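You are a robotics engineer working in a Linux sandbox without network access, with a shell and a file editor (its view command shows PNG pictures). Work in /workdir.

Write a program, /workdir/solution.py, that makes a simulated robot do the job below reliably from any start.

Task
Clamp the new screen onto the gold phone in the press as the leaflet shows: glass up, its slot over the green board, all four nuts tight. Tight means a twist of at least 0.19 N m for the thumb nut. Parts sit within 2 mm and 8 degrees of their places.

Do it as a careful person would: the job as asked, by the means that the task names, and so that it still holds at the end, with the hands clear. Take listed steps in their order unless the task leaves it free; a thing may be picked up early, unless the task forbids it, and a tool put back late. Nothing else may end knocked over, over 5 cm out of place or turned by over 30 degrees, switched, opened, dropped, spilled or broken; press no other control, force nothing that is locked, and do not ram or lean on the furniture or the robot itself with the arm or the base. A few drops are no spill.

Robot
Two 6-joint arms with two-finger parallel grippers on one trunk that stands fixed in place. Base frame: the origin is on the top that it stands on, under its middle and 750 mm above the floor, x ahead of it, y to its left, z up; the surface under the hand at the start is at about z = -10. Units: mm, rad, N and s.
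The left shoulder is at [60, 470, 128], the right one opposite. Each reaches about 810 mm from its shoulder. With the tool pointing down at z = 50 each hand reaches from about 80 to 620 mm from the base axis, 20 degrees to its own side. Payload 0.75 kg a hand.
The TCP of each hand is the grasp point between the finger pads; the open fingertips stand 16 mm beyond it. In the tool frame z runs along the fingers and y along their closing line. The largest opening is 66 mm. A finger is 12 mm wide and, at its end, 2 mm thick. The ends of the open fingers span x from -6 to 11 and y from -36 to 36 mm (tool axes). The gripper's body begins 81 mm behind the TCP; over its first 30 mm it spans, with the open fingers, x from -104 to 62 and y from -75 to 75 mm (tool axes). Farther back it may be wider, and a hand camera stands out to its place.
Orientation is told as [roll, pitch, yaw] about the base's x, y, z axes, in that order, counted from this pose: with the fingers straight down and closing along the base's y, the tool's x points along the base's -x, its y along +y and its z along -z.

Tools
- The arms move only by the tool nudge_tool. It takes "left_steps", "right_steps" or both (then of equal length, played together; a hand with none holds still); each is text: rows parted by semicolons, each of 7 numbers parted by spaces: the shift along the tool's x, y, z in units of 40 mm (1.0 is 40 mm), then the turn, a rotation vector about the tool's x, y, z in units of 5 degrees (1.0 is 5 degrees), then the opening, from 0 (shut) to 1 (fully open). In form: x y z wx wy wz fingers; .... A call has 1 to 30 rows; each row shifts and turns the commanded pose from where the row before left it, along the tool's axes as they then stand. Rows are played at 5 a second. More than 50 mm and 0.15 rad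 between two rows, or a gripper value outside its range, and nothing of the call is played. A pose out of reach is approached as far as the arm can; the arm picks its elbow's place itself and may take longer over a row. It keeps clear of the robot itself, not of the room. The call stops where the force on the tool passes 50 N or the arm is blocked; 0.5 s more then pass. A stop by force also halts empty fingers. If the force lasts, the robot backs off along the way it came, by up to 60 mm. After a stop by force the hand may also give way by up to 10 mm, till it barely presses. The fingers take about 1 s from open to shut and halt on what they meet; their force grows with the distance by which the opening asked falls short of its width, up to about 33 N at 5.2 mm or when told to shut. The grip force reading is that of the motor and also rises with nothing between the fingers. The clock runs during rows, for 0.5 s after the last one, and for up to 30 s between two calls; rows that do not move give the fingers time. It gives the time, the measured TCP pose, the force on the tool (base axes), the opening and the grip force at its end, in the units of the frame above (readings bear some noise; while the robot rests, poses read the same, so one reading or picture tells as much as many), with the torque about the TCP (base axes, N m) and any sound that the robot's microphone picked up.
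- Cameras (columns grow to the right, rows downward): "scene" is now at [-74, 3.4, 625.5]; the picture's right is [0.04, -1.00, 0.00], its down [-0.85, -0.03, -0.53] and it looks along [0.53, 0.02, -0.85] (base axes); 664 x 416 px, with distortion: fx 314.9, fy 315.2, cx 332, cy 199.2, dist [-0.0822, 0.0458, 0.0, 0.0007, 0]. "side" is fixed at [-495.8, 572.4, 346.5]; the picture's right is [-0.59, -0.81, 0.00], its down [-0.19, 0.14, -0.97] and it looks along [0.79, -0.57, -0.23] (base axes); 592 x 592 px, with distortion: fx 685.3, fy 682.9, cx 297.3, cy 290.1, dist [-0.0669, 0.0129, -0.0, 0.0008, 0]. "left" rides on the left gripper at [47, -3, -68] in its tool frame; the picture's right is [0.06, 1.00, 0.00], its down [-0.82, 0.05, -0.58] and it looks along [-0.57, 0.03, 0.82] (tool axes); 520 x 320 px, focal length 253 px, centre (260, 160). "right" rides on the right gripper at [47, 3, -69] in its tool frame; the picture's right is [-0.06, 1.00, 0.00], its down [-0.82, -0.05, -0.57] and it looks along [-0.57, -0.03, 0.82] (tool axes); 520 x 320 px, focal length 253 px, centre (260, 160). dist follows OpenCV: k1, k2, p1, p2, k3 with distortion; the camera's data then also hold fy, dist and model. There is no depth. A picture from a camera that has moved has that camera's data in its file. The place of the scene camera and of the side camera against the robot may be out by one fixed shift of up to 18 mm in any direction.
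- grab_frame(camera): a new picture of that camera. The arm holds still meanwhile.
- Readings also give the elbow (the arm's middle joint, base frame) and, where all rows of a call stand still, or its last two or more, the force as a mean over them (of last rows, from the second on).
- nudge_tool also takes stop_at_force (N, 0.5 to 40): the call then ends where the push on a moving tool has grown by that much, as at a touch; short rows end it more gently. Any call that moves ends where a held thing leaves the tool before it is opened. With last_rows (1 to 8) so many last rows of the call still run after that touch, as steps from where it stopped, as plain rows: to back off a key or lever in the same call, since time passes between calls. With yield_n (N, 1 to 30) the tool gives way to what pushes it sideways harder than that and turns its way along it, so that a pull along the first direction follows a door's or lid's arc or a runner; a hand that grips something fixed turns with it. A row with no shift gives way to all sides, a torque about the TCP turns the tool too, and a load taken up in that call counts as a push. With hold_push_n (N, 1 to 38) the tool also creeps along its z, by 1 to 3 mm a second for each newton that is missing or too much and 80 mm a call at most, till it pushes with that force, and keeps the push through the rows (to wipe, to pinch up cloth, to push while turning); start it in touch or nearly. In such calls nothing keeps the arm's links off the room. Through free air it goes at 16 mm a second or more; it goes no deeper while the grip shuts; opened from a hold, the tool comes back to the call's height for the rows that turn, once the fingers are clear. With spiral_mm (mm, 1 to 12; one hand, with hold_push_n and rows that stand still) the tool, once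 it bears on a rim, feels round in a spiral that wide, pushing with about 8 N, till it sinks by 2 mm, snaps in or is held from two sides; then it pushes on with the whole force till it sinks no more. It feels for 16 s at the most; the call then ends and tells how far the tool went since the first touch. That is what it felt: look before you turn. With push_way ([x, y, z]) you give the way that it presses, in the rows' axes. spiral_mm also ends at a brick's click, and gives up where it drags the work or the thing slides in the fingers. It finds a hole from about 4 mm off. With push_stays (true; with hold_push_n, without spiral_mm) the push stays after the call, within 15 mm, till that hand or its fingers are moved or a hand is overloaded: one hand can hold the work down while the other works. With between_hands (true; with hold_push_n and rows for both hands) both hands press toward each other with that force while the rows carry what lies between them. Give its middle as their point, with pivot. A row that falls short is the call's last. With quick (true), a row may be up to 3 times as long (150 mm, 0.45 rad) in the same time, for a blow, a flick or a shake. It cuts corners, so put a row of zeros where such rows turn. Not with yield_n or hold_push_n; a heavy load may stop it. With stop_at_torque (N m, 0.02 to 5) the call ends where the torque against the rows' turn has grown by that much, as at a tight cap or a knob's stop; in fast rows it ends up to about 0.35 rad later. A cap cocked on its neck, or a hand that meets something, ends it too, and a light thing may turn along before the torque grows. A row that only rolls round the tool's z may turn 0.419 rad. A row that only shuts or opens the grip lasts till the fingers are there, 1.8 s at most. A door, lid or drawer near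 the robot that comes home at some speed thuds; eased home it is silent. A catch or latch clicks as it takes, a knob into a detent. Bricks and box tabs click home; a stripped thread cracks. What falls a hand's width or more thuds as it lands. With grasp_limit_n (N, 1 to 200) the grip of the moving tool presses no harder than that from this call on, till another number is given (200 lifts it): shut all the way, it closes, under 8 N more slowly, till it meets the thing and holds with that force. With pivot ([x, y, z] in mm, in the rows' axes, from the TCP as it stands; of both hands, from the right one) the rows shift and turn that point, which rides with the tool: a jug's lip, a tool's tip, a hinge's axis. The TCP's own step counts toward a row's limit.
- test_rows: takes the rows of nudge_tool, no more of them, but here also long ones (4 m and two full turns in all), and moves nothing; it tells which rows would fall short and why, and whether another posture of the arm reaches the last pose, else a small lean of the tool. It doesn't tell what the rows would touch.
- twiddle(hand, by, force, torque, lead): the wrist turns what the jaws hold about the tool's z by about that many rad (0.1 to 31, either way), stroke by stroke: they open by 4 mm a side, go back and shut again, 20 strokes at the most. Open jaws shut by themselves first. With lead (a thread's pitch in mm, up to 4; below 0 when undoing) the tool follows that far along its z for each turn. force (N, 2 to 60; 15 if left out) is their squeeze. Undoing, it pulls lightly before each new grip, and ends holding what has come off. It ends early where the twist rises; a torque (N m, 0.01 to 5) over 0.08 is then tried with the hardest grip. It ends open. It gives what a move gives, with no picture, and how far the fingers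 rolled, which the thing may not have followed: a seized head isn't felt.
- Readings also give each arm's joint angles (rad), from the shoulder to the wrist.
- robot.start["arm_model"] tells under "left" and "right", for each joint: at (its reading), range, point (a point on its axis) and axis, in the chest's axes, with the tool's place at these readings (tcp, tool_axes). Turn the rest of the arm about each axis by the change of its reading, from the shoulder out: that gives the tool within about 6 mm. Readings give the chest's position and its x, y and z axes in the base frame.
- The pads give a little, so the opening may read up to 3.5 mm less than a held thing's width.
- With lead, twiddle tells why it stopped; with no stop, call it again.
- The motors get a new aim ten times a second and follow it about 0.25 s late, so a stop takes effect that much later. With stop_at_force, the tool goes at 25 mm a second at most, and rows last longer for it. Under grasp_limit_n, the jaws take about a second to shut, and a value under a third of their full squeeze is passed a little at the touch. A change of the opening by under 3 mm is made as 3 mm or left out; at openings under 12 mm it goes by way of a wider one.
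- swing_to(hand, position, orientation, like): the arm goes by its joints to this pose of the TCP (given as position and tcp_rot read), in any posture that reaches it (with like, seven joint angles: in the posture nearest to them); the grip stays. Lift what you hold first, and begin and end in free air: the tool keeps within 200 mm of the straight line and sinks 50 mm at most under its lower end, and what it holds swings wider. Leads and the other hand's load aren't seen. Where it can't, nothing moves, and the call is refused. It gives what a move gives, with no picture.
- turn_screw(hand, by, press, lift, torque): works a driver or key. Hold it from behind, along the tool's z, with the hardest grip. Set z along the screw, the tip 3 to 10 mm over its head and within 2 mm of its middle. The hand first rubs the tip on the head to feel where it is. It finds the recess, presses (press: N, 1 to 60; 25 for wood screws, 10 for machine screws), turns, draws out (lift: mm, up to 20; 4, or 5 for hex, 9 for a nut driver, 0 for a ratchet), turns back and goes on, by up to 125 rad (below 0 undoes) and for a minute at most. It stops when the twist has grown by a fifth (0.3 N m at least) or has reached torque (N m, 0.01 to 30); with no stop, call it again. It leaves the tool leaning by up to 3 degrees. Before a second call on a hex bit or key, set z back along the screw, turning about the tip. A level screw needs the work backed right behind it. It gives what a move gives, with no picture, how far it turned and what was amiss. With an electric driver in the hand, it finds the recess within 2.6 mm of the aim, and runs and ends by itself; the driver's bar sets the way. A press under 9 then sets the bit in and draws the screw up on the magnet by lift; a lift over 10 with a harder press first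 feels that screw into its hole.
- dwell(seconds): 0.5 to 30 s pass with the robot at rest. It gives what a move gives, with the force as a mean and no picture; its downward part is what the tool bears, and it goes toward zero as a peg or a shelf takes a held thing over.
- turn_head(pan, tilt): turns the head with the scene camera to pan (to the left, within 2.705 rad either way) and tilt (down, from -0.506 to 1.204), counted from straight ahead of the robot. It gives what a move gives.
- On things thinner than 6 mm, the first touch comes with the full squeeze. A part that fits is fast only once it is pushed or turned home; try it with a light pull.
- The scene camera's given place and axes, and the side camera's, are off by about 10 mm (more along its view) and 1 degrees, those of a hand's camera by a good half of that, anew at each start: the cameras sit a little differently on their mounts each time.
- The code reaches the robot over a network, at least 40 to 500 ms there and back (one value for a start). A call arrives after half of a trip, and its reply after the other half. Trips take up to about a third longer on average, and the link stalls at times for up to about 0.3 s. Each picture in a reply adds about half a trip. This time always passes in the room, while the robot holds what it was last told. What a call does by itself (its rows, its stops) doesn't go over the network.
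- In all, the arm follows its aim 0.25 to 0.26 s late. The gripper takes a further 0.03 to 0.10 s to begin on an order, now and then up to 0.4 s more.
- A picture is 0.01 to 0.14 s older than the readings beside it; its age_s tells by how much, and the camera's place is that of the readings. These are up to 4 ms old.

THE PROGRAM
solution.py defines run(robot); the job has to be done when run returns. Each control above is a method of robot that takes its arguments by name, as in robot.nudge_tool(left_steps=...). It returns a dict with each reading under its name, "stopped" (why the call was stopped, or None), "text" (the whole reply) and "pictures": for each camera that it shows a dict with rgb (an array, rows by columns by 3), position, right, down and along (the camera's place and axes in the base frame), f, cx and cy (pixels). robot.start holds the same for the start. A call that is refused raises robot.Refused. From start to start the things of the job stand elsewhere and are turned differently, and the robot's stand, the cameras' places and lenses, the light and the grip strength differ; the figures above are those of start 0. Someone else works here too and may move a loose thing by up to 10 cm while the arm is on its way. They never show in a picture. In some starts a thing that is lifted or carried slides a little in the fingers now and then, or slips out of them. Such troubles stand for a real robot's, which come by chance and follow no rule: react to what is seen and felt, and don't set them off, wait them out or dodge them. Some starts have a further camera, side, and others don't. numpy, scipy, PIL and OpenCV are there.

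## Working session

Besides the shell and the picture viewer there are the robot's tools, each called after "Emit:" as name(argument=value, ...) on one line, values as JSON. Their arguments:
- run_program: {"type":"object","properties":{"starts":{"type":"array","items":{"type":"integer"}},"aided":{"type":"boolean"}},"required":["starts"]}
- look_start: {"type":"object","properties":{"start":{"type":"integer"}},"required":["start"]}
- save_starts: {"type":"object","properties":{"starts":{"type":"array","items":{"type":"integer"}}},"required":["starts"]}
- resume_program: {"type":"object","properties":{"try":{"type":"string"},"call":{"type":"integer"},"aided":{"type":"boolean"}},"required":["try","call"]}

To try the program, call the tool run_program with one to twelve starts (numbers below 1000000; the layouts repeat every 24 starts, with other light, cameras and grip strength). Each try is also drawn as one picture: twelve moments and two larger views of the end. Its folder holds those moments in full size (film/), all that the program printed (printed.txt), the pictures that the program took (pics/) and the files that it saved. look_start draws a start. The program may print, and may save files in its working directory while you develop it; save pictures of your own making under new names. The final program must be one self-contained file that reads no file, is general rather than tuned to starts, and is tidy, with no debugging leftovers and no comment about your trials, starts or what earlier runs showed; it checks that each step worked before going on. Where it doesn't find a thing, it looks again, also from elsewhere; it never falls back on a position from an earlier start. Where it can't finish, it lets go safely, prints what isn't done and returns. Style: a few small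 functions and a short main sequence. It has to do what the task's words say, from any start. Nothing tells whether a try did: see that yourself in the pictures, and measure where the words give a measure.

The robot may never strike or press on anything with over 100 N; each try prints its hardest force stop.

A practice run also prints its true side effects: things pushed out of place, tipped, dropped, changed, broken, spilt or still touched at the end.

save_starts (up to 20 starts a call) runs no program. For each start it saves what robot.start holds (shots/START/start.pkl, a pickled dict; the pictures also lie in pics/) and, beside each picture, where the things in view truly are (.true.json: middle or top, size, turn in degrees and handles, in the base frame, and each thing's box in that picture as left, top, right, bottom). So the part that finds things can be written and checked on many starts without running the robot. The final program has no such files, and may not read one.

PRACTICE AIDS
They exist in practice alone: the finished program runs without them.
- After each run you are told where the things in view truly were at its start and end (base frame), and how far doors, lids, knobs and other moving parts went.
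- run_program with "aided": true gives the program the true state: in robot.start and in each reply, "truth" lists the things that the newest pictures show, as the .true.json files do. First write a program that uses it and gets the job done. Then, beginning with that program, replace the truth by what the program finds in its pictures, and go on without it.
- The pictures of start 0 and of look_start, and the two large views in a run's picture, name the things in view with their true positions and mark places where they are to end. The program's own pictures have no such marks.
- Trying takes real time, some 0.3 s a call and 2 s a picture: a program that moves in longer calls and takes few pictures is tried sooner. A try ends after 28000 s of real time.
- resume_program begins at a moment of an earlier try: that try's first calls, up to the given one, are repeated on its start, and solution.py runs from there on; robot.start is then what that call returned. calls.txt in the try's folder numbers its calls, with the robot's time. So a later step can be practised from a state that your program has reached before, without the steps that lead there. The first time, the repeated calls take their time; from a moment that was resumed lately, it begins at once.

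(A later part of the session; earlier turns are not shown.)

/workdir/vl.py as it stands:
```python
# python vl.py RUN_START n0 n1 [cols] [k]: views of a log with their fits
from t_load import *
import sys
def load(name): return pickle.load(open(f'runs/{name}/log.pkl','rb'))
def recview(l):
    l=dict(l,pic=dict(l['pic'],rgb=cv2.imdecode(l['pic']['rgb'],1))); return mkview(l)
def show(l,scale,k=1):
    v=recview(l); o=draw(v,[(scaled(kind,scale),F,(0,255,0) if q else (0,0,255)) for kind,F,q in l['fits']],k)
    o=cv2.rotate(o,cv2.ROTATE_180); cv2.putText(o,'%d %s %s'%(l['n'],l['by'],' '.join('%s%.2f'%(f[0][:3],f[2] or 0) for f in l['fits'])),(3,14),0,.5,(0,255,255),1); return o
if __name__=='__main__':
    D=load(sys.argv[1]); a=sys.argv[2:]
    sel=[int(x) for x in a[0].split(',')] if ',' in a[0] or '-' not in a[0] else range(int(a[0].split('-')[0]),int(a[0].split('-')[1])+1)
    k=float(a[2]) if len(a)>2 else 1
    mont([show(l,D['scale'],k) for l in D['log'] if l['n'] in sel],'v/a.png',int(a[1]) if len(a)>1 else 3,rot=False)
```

```bash
cd /workdir && cat src/d_world.py src/e_plan.py
```

```text
# ---------------------------------------------------------------- the bench

SEATS = {"peg": [level((x, y, DECK - 9)) for x, y in HOLES],
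         **{part: [level((0, 0, DECK + height))] for part, height in STACK.items()},
         "bar": [level((x, 0, DECK + 28.6), pi / 2) for x in (31, -31)],
         "washer": [level((x, y, DECK + 38.8)) for x, y in STUDS],
         "nut": [level((x, y, DECK + 52)) for x, y in STUDS]}
COUNTS = {"phone": 1, "screen": 1, "pad": 1, "bar": 2, "tray": 1, "plate": 1, "nut": 4, "peg": 6, "washer": 4}
SWEEP = {"right": [(390, -430, 0), (190, -570, -0.6), (230, -450, 0), (390, -250, 0), (230, -250, 0),
                   (30, -200, -0.4), (60, -200, 1.5), (110, -50, 0), (250, -50, 0), (390, -50, 0)],
         "left": [(390, 310, 0), (230, 310, 0), (70, 300, -0.3), (60, 250, -1.5), (110, 130, 0),
                  (250, 130, 0), (390, 130, 0)]}


class Thing:
    """A thing's pose, and the doubt about it."""

    def __init__(self, kind, scale, frame):
        self.kind, self.scale, self.frame, self.quality = kind, scale, frame, 1
        self.part, self.shape = kind.split()[-1], scaled(kind, scale)
        self.body, self.posture = body(kind) * scale, np.eye(4) if kind == self.part else sized(TOPPLED, scale)
        self.forget()

    def forget(self):
        self.frame = level(self.frame[:3, 3], 0 if self.kind in ROUNDS else bearing(self.frame[:, 0]))
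        height, slant = 4 if self.part == "peg" else 1.5, 0.15 if self.kind == "toppled peg" else 0.003
        self.doubt = spread(4, 4, height, 0.003, slant, 0.06)

    def refit(self, view, slop):
        """Moves the pose to where a view shows the thing, if it does; gives the share of edges met."""
        doubt = self.doubt + spread(0.3, 0.3, 0.3, 0.002, 0.002, 0.003)
        frame, share, doubt = view.fit(self.shape, self.frame, doubt, slop)
        if share < 0.55:
            return 0
        self.frame, self.doubt = frame, doubt
        return share

    def shown(self, view):
        return (view.read(view.free, view.pixels(self.points())) > 0.99).mean()

    def points(self):
        return apply(self.frame, self.body)

    def solid(self):
        low, high = self.body.min(0) * (1, 1, 0), self.body.max(0)
        return solid(self.frame, low, high, high[0] if self.kind in ROUNDS else 0)

    def overlaps(self, other):
        """Whether two sightings claim the same place; a peg may well be on top of a washer."""
        if {self.part, other.part} == {"peg", "washer"}:
            return False
        middle = np.array([(*self.frame[:2, 3], other.frame[2, 3])])
        return gaps(middle, [other.solid()])[0] < (10 if self.part == other.part == "peg" else 4)


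def solid(frame, low, high, rounding=0.0):
    """An obstacle: a box between two corners in a frame, its upright edges rounded."""
    half = np.subtract(high, low) / 2 - (rounding, rounding, 0)
    return inv(frame @ pose(np.add(low, high) / 2)), half, rounding


def post(frame, x, y, radius, height):
    return solid(frame, (x - radius, y - radius, 0), (x + radius, y + radius, height), radius)


def gaps(points, solids):
    """How near a cloud of points comes to each of these obstacles."""
    frames, halves, roundings = (np.array(column) for column in zip(*solids))
    x, y, z = np.moveaxis(abs(frames[:, :3, :3] @ points.T + frames[:, :3, 3:]) - halves[..., None], 1, 0)
    return np.maximum(np.hypot(np.maximum(x, 0), np.maximum(y, 0)) - roundings[:, None], z).min(1)


class Bench:
    """The robot, and what it knows of the press and of the loose things around it."""

    def __init__(self, robot):
        self.robot, self.arms = robot, [Arm(robot, "right"), Arm(robot, "left")]
        for arm in self.arms:
            park(arm, -5)
            measure_mount(arm)
        fit = calibrate(robot, self.arms)
        self.scale, self.table, self.press = fit.scale, fit.press[2, 3], Thing("press", fit.scale, fit.press)
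        self.active = self.holder = self.load = None
        self.seen, self.fitted, self.cradle = [], [], []
        self.leaflet, self.corner = self.find_leaflet(), self.find_corner(self.arms[0])

    def find_leaflet(self):
        view = scene_view(self.robot)
        frame = view.fit(self.press.shape, self.press.frame,
                         spread(10, 10, 14, 0.015, 0.015, 0.015), 25, view.camera)[0]
        view.camera = self.press.frame @ inv(frame) @ view.camera
        for guess in likely_poses(view, "leaflet", self.scale, self.floor, 12, 3):
            leaflet = Thing("leaflet", self.scale, guess)
            if leaflet.refit(view, 12):
                return leaflet
        raise Trouble("the leaflet is not in view")

    def find_corner(self, arm):
        """The table's far right corner, where two walls meet."""
        arm.move(level((300, -380, self.table + 230), -0.5))
        view, shape = arm.look(), scaled("corner", 1)
        x, y, yaws = block(range(560, 900, 12), range(-950, -450, 12), np.linspace(-0.3, 0.3, 25)).T
        guess = view.match(shape, np.array([0, 0, 2000]), np.c_[x, y, self.floor(x, y)], yaws, 12)[0][0]
        return view.fit(shape, guess, spread(10, 10, 0.1, 0.001, 0.001, 0.05), 15)[0]

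    def see_press(self, view):
        """Takes the press's pose from a view, if it shows it near where it was."""
        return self.press.refit(view.without(thing.points() for thing in self.placed()), 5)

    def find_press(self):
        """Looks for the press from above, in case it has been moved; gives the view that shows it."""
        old = self.press.frame
        arm = min(self.arms, key=lambda arm: norm(arm.outward(old)))
        shifts = block(range(-130, 131, 5), range(-130, 131, 5), np.linspace(-0.8, 0.8, 27))
        places, yaws = old[:3, 3] + shifts * (1, 1, 0), bearing(old[:, 0]) + shifts[:, 2]
        self.use(arm)
        arm.opening = FULL_OPENING
        for swing in (0, 0.8, -0.8):
            arm.travel(arm.viewpoint(old[:3, 3], 200, 50, swing), self.table + CLEAR)
            view = arm.look()
            self.press.frame = view.match(self.press.shape, apply(inv(old), view.eye), places, yaws, 4)[0][0]
            self.press.forget()
            if self.see_press(view) > 0.7:
                return view
        self.press.frame = old
        raise Trouble("the press was not found again")

    def seated(self, view, part, seat):
        """Whether a view shows a part on this seat of the press."""
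        thing = Thing(part, self.scale, self.press.frame @ seat)
        thing.doubt[2, 2] = 0.1 if part == "peg" else 2
        return thing.refit(view, 5) and norm((thing.frame - self.press.frame @ seat)[:3, 3]) < 4

    def take_stock(self):
        """Looks at the press anew: where it is, which holes have pegs, and what lies on and around it."""
        view = self.find_press()
        if self.missing("bar") == COUNTS["bar"]:
            holes = [sized(seat, self.scale) for seat in SEATS["peg"]]
            self.fitted = ([("peg", seat) for seat in holes if self.seated(view, "peg", seat)]
                           + [(part, seat) for part, seat in self.fitted if part != "peg"])
        self.update(view)

    def use(self, arm):
        """Clears the table's middle of the other arm."""
        if self.active not in (None, arm):
            park(self.active, self.table)
        self.active = arm

    def placed(self):
        return [Thing(kind, self.scale, self.press.frame @ seat) for kind, seat in self.fitted]

    def missing(self, part):
        return COUNTS[part] - sum(kind == part for kind, _ in self.fitted)

    def loose(self, wanted=None):
        """The best sightings that agree with each other and with the number of parts in the kit."""
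        chosen = []
        for part in COUNTS:
            rivals = [thing for thing in self.seen if thing.part == part]
            room = len(chosen) + self.missing(part)
            for thing in sorted(rivals, key=lambda rival: 0.1 * (rival.kind != part) - rival.quality):
                if len(chosen) < room and not any(map(thing.overlaps, chosen)):
                    chosen.append(thing)
        return [thing for thing in chosen if wanted in (None, thing.part)]

    def fixtures(self):
        table, size = level((0, 0, self.table)), self.scale
        found = [post(table, 0, 0, 64, 15), post(table, 0, 0, 50, 105), post(table, 0, 0, 32, 600),
                 solid(self.leaflet.frame @ SLOPE, (0, -222 * size, -150), (330, 222 * size, 3)), self.press.solid(),
                 solid(self.corner, (-900, -300, 0), (0, 20, 700)), solid(self.corner, (-15, 0, 0), (300, 1500, 700))]
        for y in (-470, 470):
            found += [solid(np.eye(4), (-167, y - 110, -30), (167, y + 110, 0)),
                      post(np.eye(4), 60, y, 100, 18), post(np.eye(4), 60, y, 70, 160)]
        found += [post(self.press.frame, x * size, y * size, 4.3, STUD_TOP * size) for x, y in STUDS]
        return found + self.cradle

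    def room(self, points):
        return gaps(points, self.fixtures()).min()

    def solids(self, without=None):
        things = self.loose() + [thing for thing in self.placed() if thing.kind == "peg"]
        return self.fixtures() + [thing.solid() for thing in things if thing is not without]

    def floor(self, x, y):
        """The height of the table, the press or its stack at these places."""
        heights = np.full(x.shape, self.table)
        for thing in [self.press] + [thing for thing in self.placed() if thing.kind in STACK]:
            local = apply(inv(thing.frame), np.stack([x, y, heights], -1))
            heights[(abs(local) < thing.body.max(0))[..., :2].all(-1)] = thing.points()[:, 2].max()
        return heights

    def sightings(self, view, kind):
        step, count = (5, 3) if kind in SLABS else (2, 8)
        lift = HOLDER * (kind == "screen" and not self.cradle)
        taken = [thing for thing in self.placed() if thing.kind in kind]
        for guess in likely_poses(view, kind, self.scale, lambda x, y: self.floor(x, y) + lift, step, count):
            thing = Thing(kind, self.scale, guess)
            thing.quality = thing.refit(view, step) * contrast(view, thing.shape, thing.frame)
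            clear = self.room(thing.points().mean(0)[None]) > 0
            if thing.quality > 0.35 and clear and not any(map(thing.overlaps, taken)):
                yield thing

    def update(self, view):
        """Takes in what a view shows of the loose things, and drops those that are gone."""
        self.leaflet.forget()
        self.leaflet.refit(view, 15)
        view = view.without([self.leaflet.points()])
        for kind in [part for part in COUNTS if self.missing(part)] + ["toppled peg"] * bool(self.missing("peg")):
            fresh = list(self.sightings(view, kind))
            for thing in [thing for thing in self.seen if thing.kind == kind]:
                again = max((new for new in fresh if apart(thing.frame, new.frame) < 12),
                            key=lambda new: new.quality, default=None)
                fresh = [new for new in fresh if apart(thing.frame, new.frame) >= 12]
                if again and again.quality > thing.quality - 0.1:
                    thing.frame, thing.doubt, thing.quality = again.frame, again.doubt, again.quality
                elif not again and thing.shown(view) > 0.9 and apart(thing.frame, view.camera) < 0.7 * view.eye[2]:
                    self.seen.remove(thing)
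            self.seen += fresh

    def take(self, thing):
        """Notes that a thing has left its place; the screen leaves its cradle there."""
        self.seen = [other for other in self.seen if not other.overlaps(thing)]
        if thing.kind == "screen" and not self.cradle:
            self.cradle = [solid(thing.frame, (-58, -25, -HOLDER), (58, 25, 0))]

    def survey(self):
        """Looks over the whole table, from those stations that are clear of the walls."""
        self.seen = []
        for arm in self.arms:
            self.use(arm)
            arm.grip(FULL_OPENING)
            for x, y, yaw in SWEEP[arm.name]:
                station = arm.within_reach(level((x, y, self.table + 210), yaw) @ pose(turn=(0, 0.15, 0)))
                if self.room(apply(station, GRIPPER)) > 5:
                    arm.travel(station, self.table + CLEAR)
                    self.update(arm.look())


# ---------------------------------------------------------------- choosing how to move a part

WIDTHS = {"peg": 11.6, "washer": 20, "nut": 26, **{kind: size[1] for kind, size in SLABS.items()}}
PITCHES = [0, -0.15, -0.3, 0.3, -0.45, 0.45, -0.6, 0.6, -0.72, 0.72]
OVER_PEGS, OVER_STUDS = 45, 82
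Move = namedtuple("Move", "cost arm thing style pick goals")


def hand_cloud(opening):
    fingers = [finger_corners(opening, side, up) for side in (1, -1) for up in range(0, 66, 8)]
    middles = [(corners[:2] + corners[:1:-1]) / 2 for corners in fingers]
    return np.vstack([GRIPPER, *fingers, *middles])


def opening_for(thing):
    return min(WIDTHS[thing.part] * thing.scale + 12, FULL_OPENING)


def variants(part, frame):
    """The poses in which a part looks as it does in this one."""
    count = 24 if part in ROUNDS else 1 if part == "screen" else 2
    return [frame @ level((0, 0, 0), 2 * pi * index / count) for index in range(count)]


def grasps(thing, pitch, shift):
    """The hand's poses at which it takes a thing with its fingers so pitched, and so far off the middle."""
    heights = {"peg": 17 * thing.scale, "toppled peg": 3 - 4 * abs(pitch), "screen": -1.5, "plate": 2, "bar": 3.5}
    height = heights.get(thing.kind, 0) + 6 * abs(np.sin(pitch))
    middle = thing.frame @ pose((4 if thing.kind == "toppled peg" else shift, 0, height))
    tilt = pose(turn=(0, pitch, 0)) @ pose((2.5 + 3 * np.tan(pitch) * (thing.kind != "peg"), 0, 0))
    return [frame @ tilt for frame in variants("peg" if thing.kind in ROUNDS else "slab", middle)]


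def ranked(bench, arm, hands, opening, solids, height):
    """Yields the cost and pose of those hand poses that are clear and in reach, the easiest first."""
    cloud, costed = hand_cloud(opening), []
    for hand in hands:
        over = raised(hand, max(bench.table + height - hand[2, 3], 10))
        span = max(norm(arm.outward(hand)), norm(arm.outward(over)))
        if span < SPAN:
            points = apply(hand, cloud)
            room = np.r_[gaps(points, solids), points[:len(GRIPPER), 2].min() - bench.table]
            roll = wrapped(bearing(np.cross(hand[:3, 1], (0, 0, 1))) - bearing(arm.outward(hand)))
            cost = 8 * np.exp(-room / 3).sum() + 0.25 * abs(roll) + max(0, span - 555) / 20
            costed += [(cost + 3 * np.arccos(min(hand[2, 2], 1)), hand, over)] * int(room.min() > 0.5)
    for cost, hand, over in sorted(costed, key=lambda entry: entry[0]):
        if arm.reaches(hand) and arm.reaches(over):
            yield cost, hand


def ways_to_put(bench, arm, thing, grip, goals):
    solids = bench.solids(without=thing)
    return ranked(bench, arm, [goal @ inv(grip) for goal in goals], opening_for(thing), solids, OVER_STUDS)


def best_move(bench, things, goals):
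    """The easiest way to take one of these things to one of these poses with a single grasp."""
    best = Move(np.inf, *[None] * 5)
    for shift, pitch, arm, thing in product((0, 35, -35), PITCHES, bench.arms, things):
        if 3 * abs(pitch) + abs(shift) / 5 < best.cost and (thing.kind in SLABS or not shift):
            hands, solids = grasps(thing, pitch, shift), bench.solids(without=thing)
            picks = ranked(bench, arm, hands, opening_for(thing), solids, OVER_PEGS)
            for cost, pick in islice(picks, 1 if thing.kind in ROUNDS else 2):
                cost += abs(shift) / 5 + 0.3 * (arm is not bench.active) + 4 * (1 - thing.quality)
                if cost < best.cost:
                    grip = inv(pick) @ thing.frame @ thing.posture
                    cost += next(ways_to_put(bench, arm, thing, grip, goals), [np.inf])[0]
                if cost < best.cost:
                    best = Move(cost, arm, thing, (pitch, shift), pick, goals)
    return best


def free_spots(bench, kind):
    """Yields a part at empty places of the table, those nearest to the press first."""
    solids = bench.solids()
    places = sorted(block(range(130, 480, 35), range(-350, 280, 35), bench.table),
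                    key=lambda place: norm(place - bench.press.frame[:3, 3]))
    for place, yaw in product(places, [0] if kind in ROUNDS else np.arange(8) * pi / 4):
        spot = Thing(kind, bench.scale, level(place, yaw))
        if gaps(np.vstack([spot.points(), (spot.points() + place) / 2]), solids).min() > 28:
            yield spot


def next_move(bench, things, goals):
    """A move to the goal, or else to a place on the table from which the goal is easier to reach."""
    for group in ([thing for thing in things if thing.kind == "toppled peg"], things):
        best = best_move(bench, group, goals)
        if best.cost < 12:
            return best
    alike = [thing for thing in things if thing.kind == things[0].kind]
    for spot in islice(free_spots(bench, alike[0].kind), 40):
        onward = best_move(bench, [spot], goals).cost
        if onward < 12:
            move = best_move(bench, alike, variants(spot.part, spot.frame @ spot.posture))
            if move.cost + onward + 2 < best.cost:
                return move
    if best.arm is None:
        raise Trouble("no grasp takes a %s to its place" % things[0].part)
    return best
```

```bash
cd /workdir && cat src/f_act.py src/g_nuts.py src/h_job.py; cat x_dev.py; cat dev mk tt ed.py
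```

```text
# ---------------------------------------------------------------- handling parts

CARRY = 100
DRIFT = 0.9  # a hand that is pushed down strays away from its shoulder
SQUEEZE = {"screen": 12, "pad": 8, "phone": 20}


def above(bench, arm, frame):
    """The nearest pose over this one at which the hand and its load clear the low things."""
    cloud = GRIPPER if bench.load is None else np.vstack([GRIPPER, bench.load.points()])
    lowest = min(frame[2, 3], apply(frame, cloud)[:, 2].min())
    return arm.within_reach(raised(frame, max(0, bench.table + CARRY - lowest)))


def carry(bench, arm, target):
    """Takes the hand to a place above a pose, over the low things and round the tall ones."""
    bench.use(arm)
    cloud = np.vstack([hand_cloud(arm.width)] + ([bench.load.points()] if bench.load else []))
    ends = [above(bench, arm, frame) for frame in (arm.hand, target)]
    round_about = [arm.within_reach(level((260, end[1, 3], end[2, 3]), bearing(end[:, 0]))) for end in ends]

    def room(way):
        path, solids = [arm.posture(way[0])], bench.fixtures()
        with suppress(Trouble):
            for frame in way[1:]:
                path += arm.route(path[-1], frame, 35)
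            return min(gaps(apply(arm.forward(joints + arm.offsets)[0], cloud), solids).min() for joints in path)
        return -np.inf

    arm.move(*max([ends, [ends[0], *round_about, ends[1]]], key=lambda way: min(room(way), 12) - len(way)))


def aim(arm, target, point, tolerance):
    """Brings a point of the hand's frame over its place at the target."""
    for _ in range(6):
        miss = norm((apply(target, point) - apply(arm.hand, point))[:2])
        if miss < tolerance:
            break
        if miss > 4:
            arm.move(at_height(target, arm.hand[2, 3]))
        else:
            arm.trim(target, point)


class Load:
    """A part in a hand."""

    def __init__(self, arm, thing, grip):
        self.arm, self.thing, self.part, self.grip = arm, thing, thing.part, grip
        self.slide = spread(2, 0.3, {"pad": 0.1, "washer": 0.3}.get(self.part, 1), 0.005, 0.02, 0.005)
        self.doubt = self.slide / (4 if self.part == "peg" else 1)

    @property
    def frame(self):
        return self.arm.hand @ self.grip

    def points(self):
        return apply(self.grip, body(self.part) * self.thing.scale)

    def fit(self, view, doubt, slop, swivel=0.0):
        """Fits the part's outline near its last place; the rubber pad is narrower in the grip."""
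        hand, kind = self.arm.hand, "shaded washer" if self.part == "washer" else self.part
        guess = hand @ pose(turn=(0, swivel, 0)) @ self.grip
        return max((view.fit(scaled(kind, self.thing.scale * np.array([1, width, 1])), guess, doubt, slop, hand)
                    for width in ((0.97, 0.985, 0.955, 1) if kind == "pad" else (1,))), key=lambda fit: fit[1])

    def look(self):
        """Follows the part where it has slid or swivelled in the fingers; gives the view past it."""
        view = self.arm.look()
        if not holds(self.arm, self.thing):
            raise Trouble("the %s is not in the hand" % self.part)
        fits = [self.fit(view, self.doubt, 2 * self.doubt[0, 0] ** 0.5)]
        if fits[0][1] < 0.85:
            fits += [self.fit(view, self.slide, 4), self.fit(view, 9 * self.slide, 12)]
        if fits[0][1] < 0.5 and self.part == "peg":
            fits += [self.fit(view, spread(2, 0.3, 2, 0.005, 0.15, 0.005), 3, swivel)
                     for swivel in (0.3, -0.3, 0.6, -0.6, 0.9, -0.9)]
        frame, share, doubt = max(fits, key=lambda fit: fit[1] + 0.15 * (fit is fits[0]))
        if share > 0.6:
            self.grip, self.doubt = inv(self.arm.hand) @ frame, doubt + self.slide / 25
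        return view.without([apply(self.arm.hand, self.points())])


def holds(arm, thing):
    return abs(arm.width + 1.5 - WIDTHS[thing.part] * thing.scale) < 4


def pick(bench, move):
    arm, thing = move.arm, move.thing

    def target():
        return min(grasps(thing, *move.style), key=lambda hand: norm((hand - move.pick)[:3, :3]))

    arm.opening = FULL_OPENING
    behind = above(bench, arm, move.pick @ pose((-35 * (thing.part in SLABS), 0, 0)))
    carry(bench, arm, behind if bench.room(apply(behind, hand_cloud(FULL_OPENING))) > 12 else move.pick)
    bench.update(arm.look())
    if thing not in bench.loose() or apart(target(), move.pick) > 10:
        raise Trouble("the %s is not where it was" % thing.part)
    arm.opening = opening_for(thing)
    top = thing.points()[:, 2].max() + 6
    arm.move(above(bench, arm, target()), at_height(target(), max(bench.table + OVER_PEGS, top + 25)))
    arm.move(at_height(target(), top))
    if not thing.refit(arm.look(), 4):
        bench.seen.remove(thing)
        raise Trouble("the %s is not where it was" % thing.part)
    aim(arm, target(), (0, 0, 0), 0.8 if thing.part in STACK else 1.5)
    arm.push(at_height(arm.hand, target()[2, 3] - 1))
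    thing.refit(arm.look(), 3)
    aim(arm, target(), (0, 0, 0), 1.5)
    grip = inv(target()) @ thing.frame @ thing.posture
    grip[[0, 2], 3] = (inv(arm.hand) @ thing.frame @ thing.posture)[[0, 2], 3]
    arm.grip(0, grasp_limit_n=SQUEEZE.get(thing.part, 200))
    bench.take(thing)
    bench.load = Load(arm, thing, grip)
    arm.move(raised(arm.hand, 25))
    bench.load.look()


def lower(arm, height):
    """Lowers the hand to a height with a gentle push; tells whether it got there."""
    start = arm.hand
    for beyond in (2.5, 4.5, 6.5):
        if arm.hand[2, 3] > height:
            arm.push(at_height(start, height - beyond))
        if arm.support > 8 or arm.stopped:
            break
    return arm.hand[2, 3] <= height


def release(bench):
    load, bench.load = bench.load, None
    load.arm.ease()
    load.arm.grip(opening_for(load.thing))
    load.arm.move(at_height(load.arm.hand, bench.table + OVER_STUDS))
    load.arm.grip(FULL_OPENING)


def confirm(bench, part, seat):
    """Makes sure that a part lies on its seat, with further looks from above if need be."""
    arm, place = bench.active, apply(bench.press.frame, seat[:3, 3])
    for swing in (None, 0, 0.9, -0.9):
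        if swing is not None:
            arm.travel(arm.viewpoint(place, 125, 40, swing), bench.table + CARRY + 15)
        view = arm.look()
        bench.see_press(view)
        if bench.seated(view, part, seat):
            return bench.fitted.append((part, seat))
    raise Trouble("the %s does not lie on its seat" % part)


def fit_in(bench, seats):
    """Puts the part in the hand onto one of these seats, which are given in the press's frame."""
    load, arm, part = bench.load, bench.load.arm, bench.load.part
    planned = next(ways_to_put(bench, arm, load.thing, load.grip, bench.press.frame @ seats), None)
    if planned is None:
        raise Trouble("the %s lies too far off in the hand" % part)
    seat = min(seats, key=lambda seat: norm(bench.press.frame @ seat @ inv(load.grip) - planned[1]))

    def target():
        return bench.press.frame @ seat @ inv(load.grip)

    depth = (DECK if part == "peg" else DECK + 27 if part in STACK else STUD_TOP) * bench.scale - seat[2, 3]
    carry(bench, arm, target())
    bench.press.forget()
    if not bench.see_press(load.look()) and part not in STACK:
        raise Trouble("the press is not where it was")
    arm.move(raised(target(), max(depth + 18, bench.table + OVER_STUDS - 5 - target()[2, 3])))
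    for _ in range(6):
        arm.move(raised(target(), depth + 4))
        if not bench.see_press(load.look()):
            raise Trouble("the press is not where it was")
        short = apply(level((0, 0, 0), bearing(arm.outward(target()))), (-DRIFT, 0, 0))
        aim(arm, pose(short) @ target(), load.grip[:3, 3], 0.7 if part == "peg" else 1)
        for height in np.linspace(depth - 1.2, 2, int(depth // 15) + 2):
            if not lower(arm, target()[2, 3] + max(0, load.grip[2, 3]) + height):
                break
        if part == "peg":
            load.look()
        off = inv(bench.press.frame @ seat) @ load.frame
        if off[2, 2] < 0.97:
            raise Trouble("the %s has turned in the fingers" % part)
        if off[2, 3] < max(3.5, depth - 9) and norm(off[:2, 3]) < 4:
            release(bench)
            return confirm(bench, part, seat)
        arm.move(raised(arm.hand, 12))
    raise Trouble("the %s does not go in" % part)


def set_down(bench, goals):
    """Puts the part in the hand on the table at one of these poses, if it can."""
    load, arm = bench.load, bench.load.arm
    for _, target in ways_to_put(bench, arm, load.thing, load.grip, goals):
        carry(bench, arm, target)
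        arm.move(raised(target, 15))
        lower(arm, target[2, 3])
        release(bench)
        bench.update(arm.look())
        return True
    return False


# ---------------------------------------------------------------- turning the nuts

STROKE = 5.38
TIGHT = 0.32


def sweep(nut):
    """The space that a hand needs to turn this nut."""
    tiers = [(50, 0, 50), (88, 50, 85), (128, 85, 165), (80, 165, 300)]
    return [solid(nut.frame, (-reach, -reach, low), (reach, reach, high), reach) for reach, low, high in tiers]


def hold_down(bench, arm, nuts):
    """Keeps the light press from turning, by a push on a corner that is clear of the next nuts."""
    if bench.holder is arm and gaps(apply(arm.hand, hand_cloud(0)), sweep(nuts[0])).min() > -8:
        return
    let_up(bench)
    corners = apply(bench.press.frame, block((-77, 77), (-46, 46), DECK + 10) * bench.scale)
    hands = [pose(corner, (tilt * np.cos(way), tilt * np.sin(way), 0)) @ level((0, 0, 0), yaw) for corner, tilt, way, yaw
             in product(corners, (0.4, 0.65, 0.85), np.arange(12) * pi / 6, np.arange(8) * pi / 4)]
    solids = bench.solids() + [thing.solid() for thing in bench.placed() if thing.kind != "peg"]
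    hand = next((hand for count in range(min(len(nuts), 3), 0, -1)
                 for cost, hand in ranked(bench, arm, hands, 0, sum(map(sweep, nuts[:count]), solids), CARRY)
                 if cost < 7 or count == 1), None)
    if hand is None:
        raise Trouble("there is no room to hold the press")
    arm.opening = 0
    carry(bench, arm, hand)
    arm.move(raised(hand, 25))
    bench.holder, bench.active = arm, None
    arm.push(raised(hand, -10))
    arm.play([arm.joints + arm.lead] * 8, hold_push_n=12, push_stays=True,
             push_way=(-(arm.hand @ inv(TIPS))[2, :3]).tolist())
    if arm.support < 7 or abs(arm.hand[2, 3] - bench.table - DECK) > 7:
        raise Trouble("the hand does not bear on the press")


def let_up(bench):
    arm, bench.holder = bench.holder, None
    if arm:
        bench.use(arm)
        arm.move(raised(arm.hand, 70))


def reach_round(bench, arm, nut):
    """Lowers the open hand round a nut, with the wrist's axis along its stud."""
    def target():
        return raised(level(nut.frame[:3, 3], bearing(arm.outward(nut.frame))), 1)

    arm.opening = opening_for(nut)
    carry(bench, arm, target())
    arm.move(raised(target(), 19))
    nut.forget()
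    if not nut.refit(arm.look(), 8):
        raise Trouble("a nut is not on its stud")
    aim(arm, target(), (0, 0, 0), 1.5)
    arm.push(at_height(arm.hand, target()[2, 3]))
    arm.ease()


def wind_back(arm, nut):
    return opening_for(nut) + 2, arm.side * arm.joints[5] - STROKE / 2


def run_down(arm, nut):
    """Spins a nut down to its washer with a light grip."""
    for _ in range(6):
        arm.turn(wind_back(arm, nut), (0, min(5 * nut.scale, STROKE)), grasp_limit_n=8)
        if arm.stopped or not holds(arm, nut):
            raise Trouble("the fingers lost a nut")
        nut.frame = raised(nut.frame, -nut.scale)
        if arm.torque > 0.25:
            break


def tighten(arm, nut):
    """Turns a nut in ever shorter steps till it twice takes the full twist beyond the wrist's friction."""
    twists = [0]
    for _ in range(8):
        arm.turn(wind_back(arm, nut))
        backward = arm.torque
        arm.turn((arm.opening, 0.1))
        friction = (arm.torque - backward) / 2
        while arm.side * arm.joints[5] > 0.6 - STROKE / 2:
            arm.turn((0, np.clip(3 * (TIGHT - twists[-1]), 0.15, 0.2 if arm.opening else 0.8)), grasp_limit_n=200)
            if arm.stopped or not holds(arm, nut):
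                raise Trouble("the fingers lost a nut")
            twists.append(arm.torque - friction)
            if np.mean(twists[-2:]) > TIGHT:
                return
    raise Trouble("a nut does not get tight")


def turn_nuts(bench):
    """Brings all nuts down before any is tightened, so that the bars stay level, and then goes over them again."""
    nuts = sorted((thing for thing in bench.placed() if thing.kind == "nut"), key=lambda nut: nut.frame[1, 3])
    near, far = sorted(bench.arms, key=lambda arm: norm(arm.outward(bench.press.frame)))
    turners = {nut: far if norm(near.outward(nut.frame)) > max(norm(far.outward(nut.frame)), 565) else near
               for nut in nuts}
    for work in (run_down, tighten, tighten):
        for index, nut in enumerate(nuts):
            arm = turners[nut]

            def attempt():
                hold_down(bench, far if arm is near else near, [later for later in nuts[index:] if turners[later] is arm])
                reach_round(bench, arm, nut)
                work(arm, nut)
                arm.grip(opening_for(nut))
                arm.move(above(bench, arm, arm.hand))

            persist(bench, attempt)
        nuts = nuts[::-1][work is tighten:]
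    let_up(bench)


# ---------------------------------------------------------------- the job

def free_seats(bench, part):
    """The poses on the press that are open to a part; the screen's slot goes over the phone's board."""
    if part == "screen":
        return np.array([raised(dict(bench.fitted)["phone"], 8 * bench.scale)])
    seats = [sized(seat, bench.scale) for seat in SEATS[part]]
    return np.array([variant for seat in seats for variant in variants(part, seat)
                     if all(kind != part or apart(seat, taken) > 1 for kind, taken in bench.fitted)])


def install(bench):
    """Takes the next part to the press, by way of a free place on the table if no single grasp will do."""
    part = next(filter(bench.missing, SEATS))
    seats = free_seats(bench, part)
    for _ in range(3):
        if not bench.loose(part):
            bench.survey()
        if not bench.loose(part):
            raise Trouble("no loose %s is in view" % part)
        goals = bench.press.frame @ seats
        move = next_move(bench, bench.loose(part), goals)
        pick(bench, move)
        if move.goals is goals:
            return fit_in(bench, seats)
        if not set_down(bench, move.goals):
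            break
    raise Trouble("the %s cannot be brought to the press" % part)


def let_go(bench):
    """Lays down what a hand holds, and takes both hands clear of the work."""
    if bench.load and bench.load.arm.width > 3:
        kind = "toppled peg" if bench.load.part == "peg" and bench.load.grip[2, 2] < 0.8 else bench.load.part
        any(set_down(bench, variants(spot.part, spot.frame @ spot.posture)) for spot in free_spots(bench, kind))
    bench.load = None
    if bench.active:
        bench.active.grip(bench.active.width + 12)
        bench.active.move(above(bench, bench.active, bench.active.hand))
    let_up(bench)


def persist(bench, step):
    """Does a step; after a mishap it looks over the bench anew and tries again."""
    for _ in range(6):
        try:
            return step()
        except Trouble as trouble:
            print("Looking again: %s." % trouble)
            let_go(bench)
            bench.take_stock()
    return step()


def run(robot):
    bench = None
    try:
        bench = Bench(robot)
        while any(map(bench.missing, SEATS)):
            persist(bench, lambda: install(bench))
        turn_nuts(bench)
        print("The screen is clamped and all four nuts are tight.")
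    except (Trouble, robot.Refused) as trouble:
        left = [part for part in SEATS if bench is None or bench.missing(part)]
        print("Not done, since %s. Parts left to fit: %s. The nuts are not all tight." % (trouble, ", ".join(left) or "none"))
    if bench:
        with suppress(Trouble, robot.Refused):
            let_go(bench)
            bench.use(None)


import pickle, time, os, sys, traceback
np.set_printoptions(suppress=True,precision=1,linewidth=170)
CFG=dict(stop=99,resume=None,verbose=1,surveyonly=0)
#CFG
TR=open('trace.txt','w'); _print=print; CALLS=[]
def print(*a,quiet=False):
    _print(*a,file=TR,flush=True)
    if not quiet: _print(*([G['robot'].n] if str(a[0]).startswith('Looking') else []),*[str(x).replace('Looking again: ','') for x in a])
LOG=[]; T0=time.time(); G={}
class Proxy:
    def __init__(s,r,start=None): s.r=r; s.n=0; s.start=start or r.start; s.Refused=r.Refused
    def __getattr__(s,k):
        def f(**a):
            s.n+=1; o=getattr(s.r,k)(**a); G.update(clock=o['clock'],reply=o) if o.get('clock') else 0; CALLS.append((s.n,k,a,{x:y for x,y in o.items() if x not in('pictures','truth')}))
            if o.get('stopped'): print('   !! stopped',s.n,o['stopped'][10:90])
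            for l in o['text'].split('\n'):
                if l.startswith('heard') or 'out of reach' in l and k!='test_rows': print('   !! note',s.n,l[-75:])
            if o.get('truth'): G['truth']=o['truth']
            return o
        return f
def err(a,b): return np.r_[(a-b)[:3,3],twist(a@inv(b))[3:]*57.3]
def wrap(owner,name,after=None,before=None):
    old=owner[name] if isinstance(owner,dict) else getattr(owner,name)
    def new(*a,**k):
        if before: before(*a,**k)
        o=old(*a,**k)
        if after: after(o,*a,**k)
        return o
    owner.__setitem__(name,new) if isinstance(owner,dict) else setattr(owner,name,new)
def V(*a):
    print('     ',G['robot'].n,*a,quiet=True)
def _look(v,arm,*a):
    G['views']=G.get('views',0)+1
    v.rec=dict(n=G['robot'].n,arm=arm.name,pic=dict(G['pic'],rgb=cv2.imencode('.jpg',np.uint8(G['pic']['rgb']),[1,97])[1]),hand=arm.hand,mount=arm.mount,width=arm.width,by=sys._getframe(2).f_code.co_name,fits=[]); LOG.append(v.rec)
wrap(Arm,'snap',lambda o,arm:G.update(pic=o)); wrap(Arm,'look',_look)
def _push(o,arm,*t,**k):
    G.setdefault('moves',[]).append(dict(n=G['robot'].n,arm=arm.name,j0=G['j0'],l0=G['l0'],goal=arm.posture(t[-1]),j=arm.joints,lead=o,err=err(arm.hand,t[-1]),by=sys._getframe(2).f_code.co_name))
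    V(sys._getframe(2).f_code.co_name,'z%.1f'%(t[-1][2,3]-G['bench'].table) if 'bench' in G else '',err(arm.hand,t[-1]),'F',np.array(G['reply'][arm.name+'_wrist_force']))
wrap(Arm,'push',_push,lambda arm,*t,**k:G.update(j0=arm.joints,l0=arm.lead))
wrap(Arm,'trim',lambda o,arm,t,p:V('trim',G['m0'],'->',(apply(arm.hand,p)-apply(t,p))[:2]),lambda arm,t,p:G.update(m0=(apply(arm.hand,p)-apply(t,p))[:2]))
wrap(Arm,'grip',lambda o,arm,*a,**k:V('grip',arm.width,G['reply'][arm.name+'_grasp_force']))
def _refit(o,t,view,*a):
    by=sys._getframe(2).f_code.co_name
    if by!='sightings' and t.kind!='leaflet':
        if t.kind!='press': G['last']=t
        V('refit',t.kind,'%.2f'%o,err(t.frame,G['f0']),'z%.1f'%(t.frame[2,3]-G['bench'].table)); view.rec['fits'].append((t.kind,t.frame,o))
wrap(Thing,'refit',_refit,lambda t,*a:G.update(f0=t.frame))
def _lfit(o,l,view,*a): G.setdefault('lf',[]).append(o[1])
def _llook(o,l):
    V('load',' '.join('%.2f'%x for x in G['lf']),l.grip[:3,3],'pitch %.1f'%np.degrees(np.arctan2(l.grip[0,2],l.grip[2,2]))); o.rec['fits'].append((l.thing.part,l.frame,max(G['lf'])))
    if l.__dict__.setdefault('g0',l.grip) is not l.grip and norm((l.g0-l.grip)[:3,3])>2 or max(G['lf'])<=.6: print('   slid?',G['robot'].n,l.part,(l.grip-l.g0)[:3,3],'%.2f'%max(G['lf']),quiet=True)
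    l.g0=l.grip; G['lf']=[]
wrap(Load,'fit',_lfit); wrap(Load,'look',_llook)
wrap(globals(),'next_move',lambda m,b,t,g:print('  ',G['robot'].n,m.thing.kind,m.thing.frame[:2,3].round(),'q%.2f'%m.thing.quality,m.arm.name,m.style,'cost %.1f'%m.cost,'' if m.goals is g else 'RELAY %s'%m.goals[0][:2,3],quiet=m.goals is g))
def _tr(s,*a):
    f=sys._getframe(1).f_code.co_name
    if f not in('solve','sight_press'): print('   TROUBLE',G['robot'].n,f,quiet=True)
Trouble.__init__=_tr
def dump(b):
    return dict(n=b.robot.n,start={k:v for k,v in b.robot.start.items() if k!='pictures'},arms=[{k:v for k,v in vars(a).items() if k not in('robot','reply')} for a in b.arms],active=b.active and b.arms.index(b.active),
        press=b.press.frame,seen=[(t.kind,t.frame,t.quality) for t in b.seen],rest={k:v for k,v in vars(b).items() if k not in('robot','arms','active','press','seen','load','holder','leaflet')},leaflet=b.leaflet.frame)
def restore(S,robot):
    b=Bench.__new__(Bench); b.cradle=[]; b.load=b.holder=None; vars(b).update(S['rest']); b.fitted=list(b.fitted); b.robot=robot; b.arms=[]
    for d in S['arms']:
        a=Arm.__new__(Arm); vars(a).update(d); a.robot=robot; b.arms.append(a)
    b.active=None if S['active'] is None else b.arms[S['active']]; b.press=Thing('press',b.scale,S['press']); b.seen=[]; b.leaflet=Thing('leaflet',b.scale,S['leaflet'])
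    for k,F,q in S['seen']:
        t=Thing(k,b.scale,F); t.quality=q; b.seen.append(t)
    return b
STATES=[]
class Halt(Exception): pass
def _inst(b):
    G['bench']=b; part=next(filter(b.missing,SEATS),'nuts')
    STATES.append(dump(b))
    if len(b.fitted)>=CFG['stop']: raise Halt
    print('step',len(b.fitted),part,'call',b.robot.n,'t %.0f'%(time.time()-T0),quiet=True)
wrap(globals(),'install',None,_inst); wrap(globals(),'turn_nuts',None,_inst)
def _conf(o,b,part,seat):
    e=inv(b.press.frame@level(seat[:3,3]))@G['last'].frame; G.setdefault('conf',[]).append('%s%.1f'%(part[:2],norm(e[:2,3]))); V('CONFIRM',part,e[:3,3])
wrap(globals(),'confirm',_conf)
wrap(Arm,'turn',lambda o,arm,*a,**k:V('turn','%.2f'%a[-1][1],'roll %.2f'%arm.joints[5],'T',arm.torque,'w',arm.width,'z%.1f'%(arm.hand[2,3]-G['bench'].table),arm.hand[:2,3]))
wrap(globals(),'hold_down',lambda o,b,arm,n:V('HOLD',arm.name,arm.hand[:3,3],arm.hand[:3,2],arm.support,'t %.0f'%(time.time()-T0),G['clock']))
wrap(Bench,'survey',lambda o,b:print('survey',b.robot.n,'s %.3f'%b.scale,b.press.frame[:3,3],b.corner[:2,3].round(),'%.1f'%np.degrees(bearing(b.corner[:,0])),' '.join('%s%.2f'%(t.kind[:3],t.quality) for t in b.loose() if t.quality<.8),len(b.loose())),lambda b:G.update(bench=b))
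_run=run
def run(robot):
    G['robot']=robot=Proxy(robot)
    try:
        if CFG['resume']:
            S=[s for s in pickle.load(open(CFG['resume'][0],'rb'))['states'] if s['n']==CFG['resume'][1]][0]
            robot.n=S['n']; robot.start=S['start']; G['bench']=b=restore(S,robot)
            exec(CFG.get('fix',''))
            globals()['Bench']=lambda r:b
        _run(robot)
    except Halt: pass
    except Exception: print(traceback.format_exc()[-900:])
    print('end: fitted',len(G['bench'].fitted) if 'bench' in G else None,'call',robot.n,'t %.0f cpu %.0f'%(time.time()-T0,time.process_time()),' '.join(G.get('conf',[])))
    pickle.dump(dict(log=LOG,calls=CALLS,states=STATES,moves=G.get('moves'),scale=G['bench'].scale if 'bench' in G else 1),open('log.pkl','wb'))
#!/bin/bash
# ./dev "stop=3,verbose=2" [extra.py]: solution.py with the development harness
cd /workdir; sed "s|^#CFG|CFG.update($1)|" x_dev.py > /tmp/x_dev.py; ./mk /tmp/x_dev.py $2
#!/bin/bash
# ./mk [extra files]: solution.py = src/*.py + extra
cd /workdir; cat src/*.py "$@" > solution.py; python -c "import ast;ast.parse(open('solution.py').read())" && wc -l solution.py
#!/bin/bash
# ./tt RUN a b : trace lines of calls a..b
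awk -v a=$2 -v b=$3 '{n=$1+0; if ($1=="!!") n=$3+0; if ($1=="TROUBLE"||$1=="slid?") n=$2+0; if (n>0) c=n; if (c>=a && c<=b) print}' /workdir/runs/$1/trace.txt | sed 's/  */ /g' | cut -c1-140
def sub(p,a,b):
    p=__import__('glob').glob('/workdir/src/'+p+'*')[0] if len(p)==1 else p
    s=open(p).read(); assert s.count(a)==1,(p,a,s.count(a)); open(p,'w').write(s.replace(a,b))
def between(p,a,b,new):
    p=__import__('glob').glob('/workdir/src/'+p+'*')[0] if len(p)==1 else p
    s=open(p).read(); i=s.index(a); j=s.index(b,i+1) if b else len(s); open(p,'w').write(s[:i]+new+s[j:])
```

```bash
cd /workdir; cat t32.py t26.py; ls runs | tail -30; cp -r src src_ctx6
```

```text
from vl import *
src=open('x_dev.py').read(); exec(src[src.index('def restore'):src.index('STATES=[]')])
def at(run,n): return restore([s for s in load(run)['states'] if s['n']>=n][0],None)
if __name__=='__main__':
    b=at('029_start8',530); t=b.loose('plate')[0]; print(t.frame[:3,3],np.degrees(bearing(t.frame[:,0])),t.quality,b.leaflet.frame[:3,3],np.degrees(bearing(b.leaflet.frame[:,0])))
    S=b.solids(without=t)
    for p in (0,-.3,-.6,.3):
        for h in grasps(t,p,0):
            g=gaps(apply(h,hand_cloud(66)),S); print(p,g.argmin(),g.min().round(1),norm(b.arms[0].outward(h)).round(),b.arms[0].reaches(h))
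    print([(t.kind,t.frame[:2,3].round(),round(t.quality,2)) for t in b.loose()])
# offline planner check on all layouts from the truth
from t_load import *
from tr import truth
import sys
def bench(st):
    T=truth(st); p=[t for t in T if t['name']=='press base'][0]; s=p['size'][0]/180
    b=Bench.__new__(Bench); b.scale=s; b.table=p['foot_top_z'][0]; b.press=Thing('press',s,level((*p['centre'][:2],b.table),np.radians(p['yaw']))); b.seen=[];b.fitted=[];b.active=b.load=b.holder=None;b.cradle=[]
    class R:
        start=pickle.load(open(f'shots/{st}/start.pkl','rb'))
        def turn_head(s,**k): pass
        def grab_frame(s,camera): return s.start
    b.robot=R(); b.arms=[Arm(b.robot,'right'),Arm(b.robot,'left')]; b.corner,b.leaflet=pickle.load(open('rooms.pkl','rb'))[st]
    if st==3: b.corner=level((700,-660,b.table),-.09); b.leaflet=pose((38,-10,0))@b.leaflet
    b.leaflet=Thing('leaflet',s,b.leaflet)
    for t in T:
        k=[k for k in COUNTS if k in t['name'].split()]
        if k and 'centre' in t:
            x=Thing('toppled peg' if k[0]=='peg' and t.get('tilt',0)>45 else k[0],s,level((*t['centre'][:2],t['centre'][2]-5.8*s if t.get('tilt',0)>45 else t['foot_top_z'][0]),np.radians(t['yaw']+90*(k[0]=='bar')))); x.quality=1; b.seen.append(x)
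    return b
if __name__=='__main__':
  for st in map(int,sys.argv[1:]) if sys.argv[1:] else range(24):
    b=bench(st); print(st,end=': '); t0=time.time()
    for part in SEATS:
        while b.missing(part):
            seats=free_seats(b,part); things=[t for t in b.loose() if t.part==part]; seat=seats[0]
            if things:
                goals=b.press.frame@seats
                try:
                    m=next_move(b,things,goals); grip=inv(m.pick)@m.thing.frame@m.thing.posture
                    if m.cost>(8 if part in STACK else 4) or m.goals is not goals: print(m.thing.kind,m.arm.name[0],m.style,'%.0f'%m.cost,'' if m.goals is goals else 'RELAY',end='| ')
                    if m.goals is goals:
                        h=next(ways_to_put(b,m.arm,m.thing,grip,goals))[1]; seat=min(seats,key=lambda s:norm(b.press.frame@s@inv(grip)-h))
                    b.take(m.thing); b.active=m.arm
                except Trouble as e: print('FAIL',part,things[0].frame[:2,3],np.degrees(bearing(things[0].frame[:,0])).round(),end='| '); b.take(things[0])
            b.fitted.append((part,seat))
    print('%.0fs'%(time.time()-t0))
025_start20
025_start5
026_start12
026_start22
027_start0
028_start0
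029_start0
029_start1
029_start10
029_start11
029_start12
029_start2
029_start3
029_start4
029_start6
029_start7
029_start8
029_start9
030_start1
031_start1
032_start1
033_start1
034_start1
034_start10
034_start11
034_start6
034_start8
034_start9
035_start1
036_start1
```

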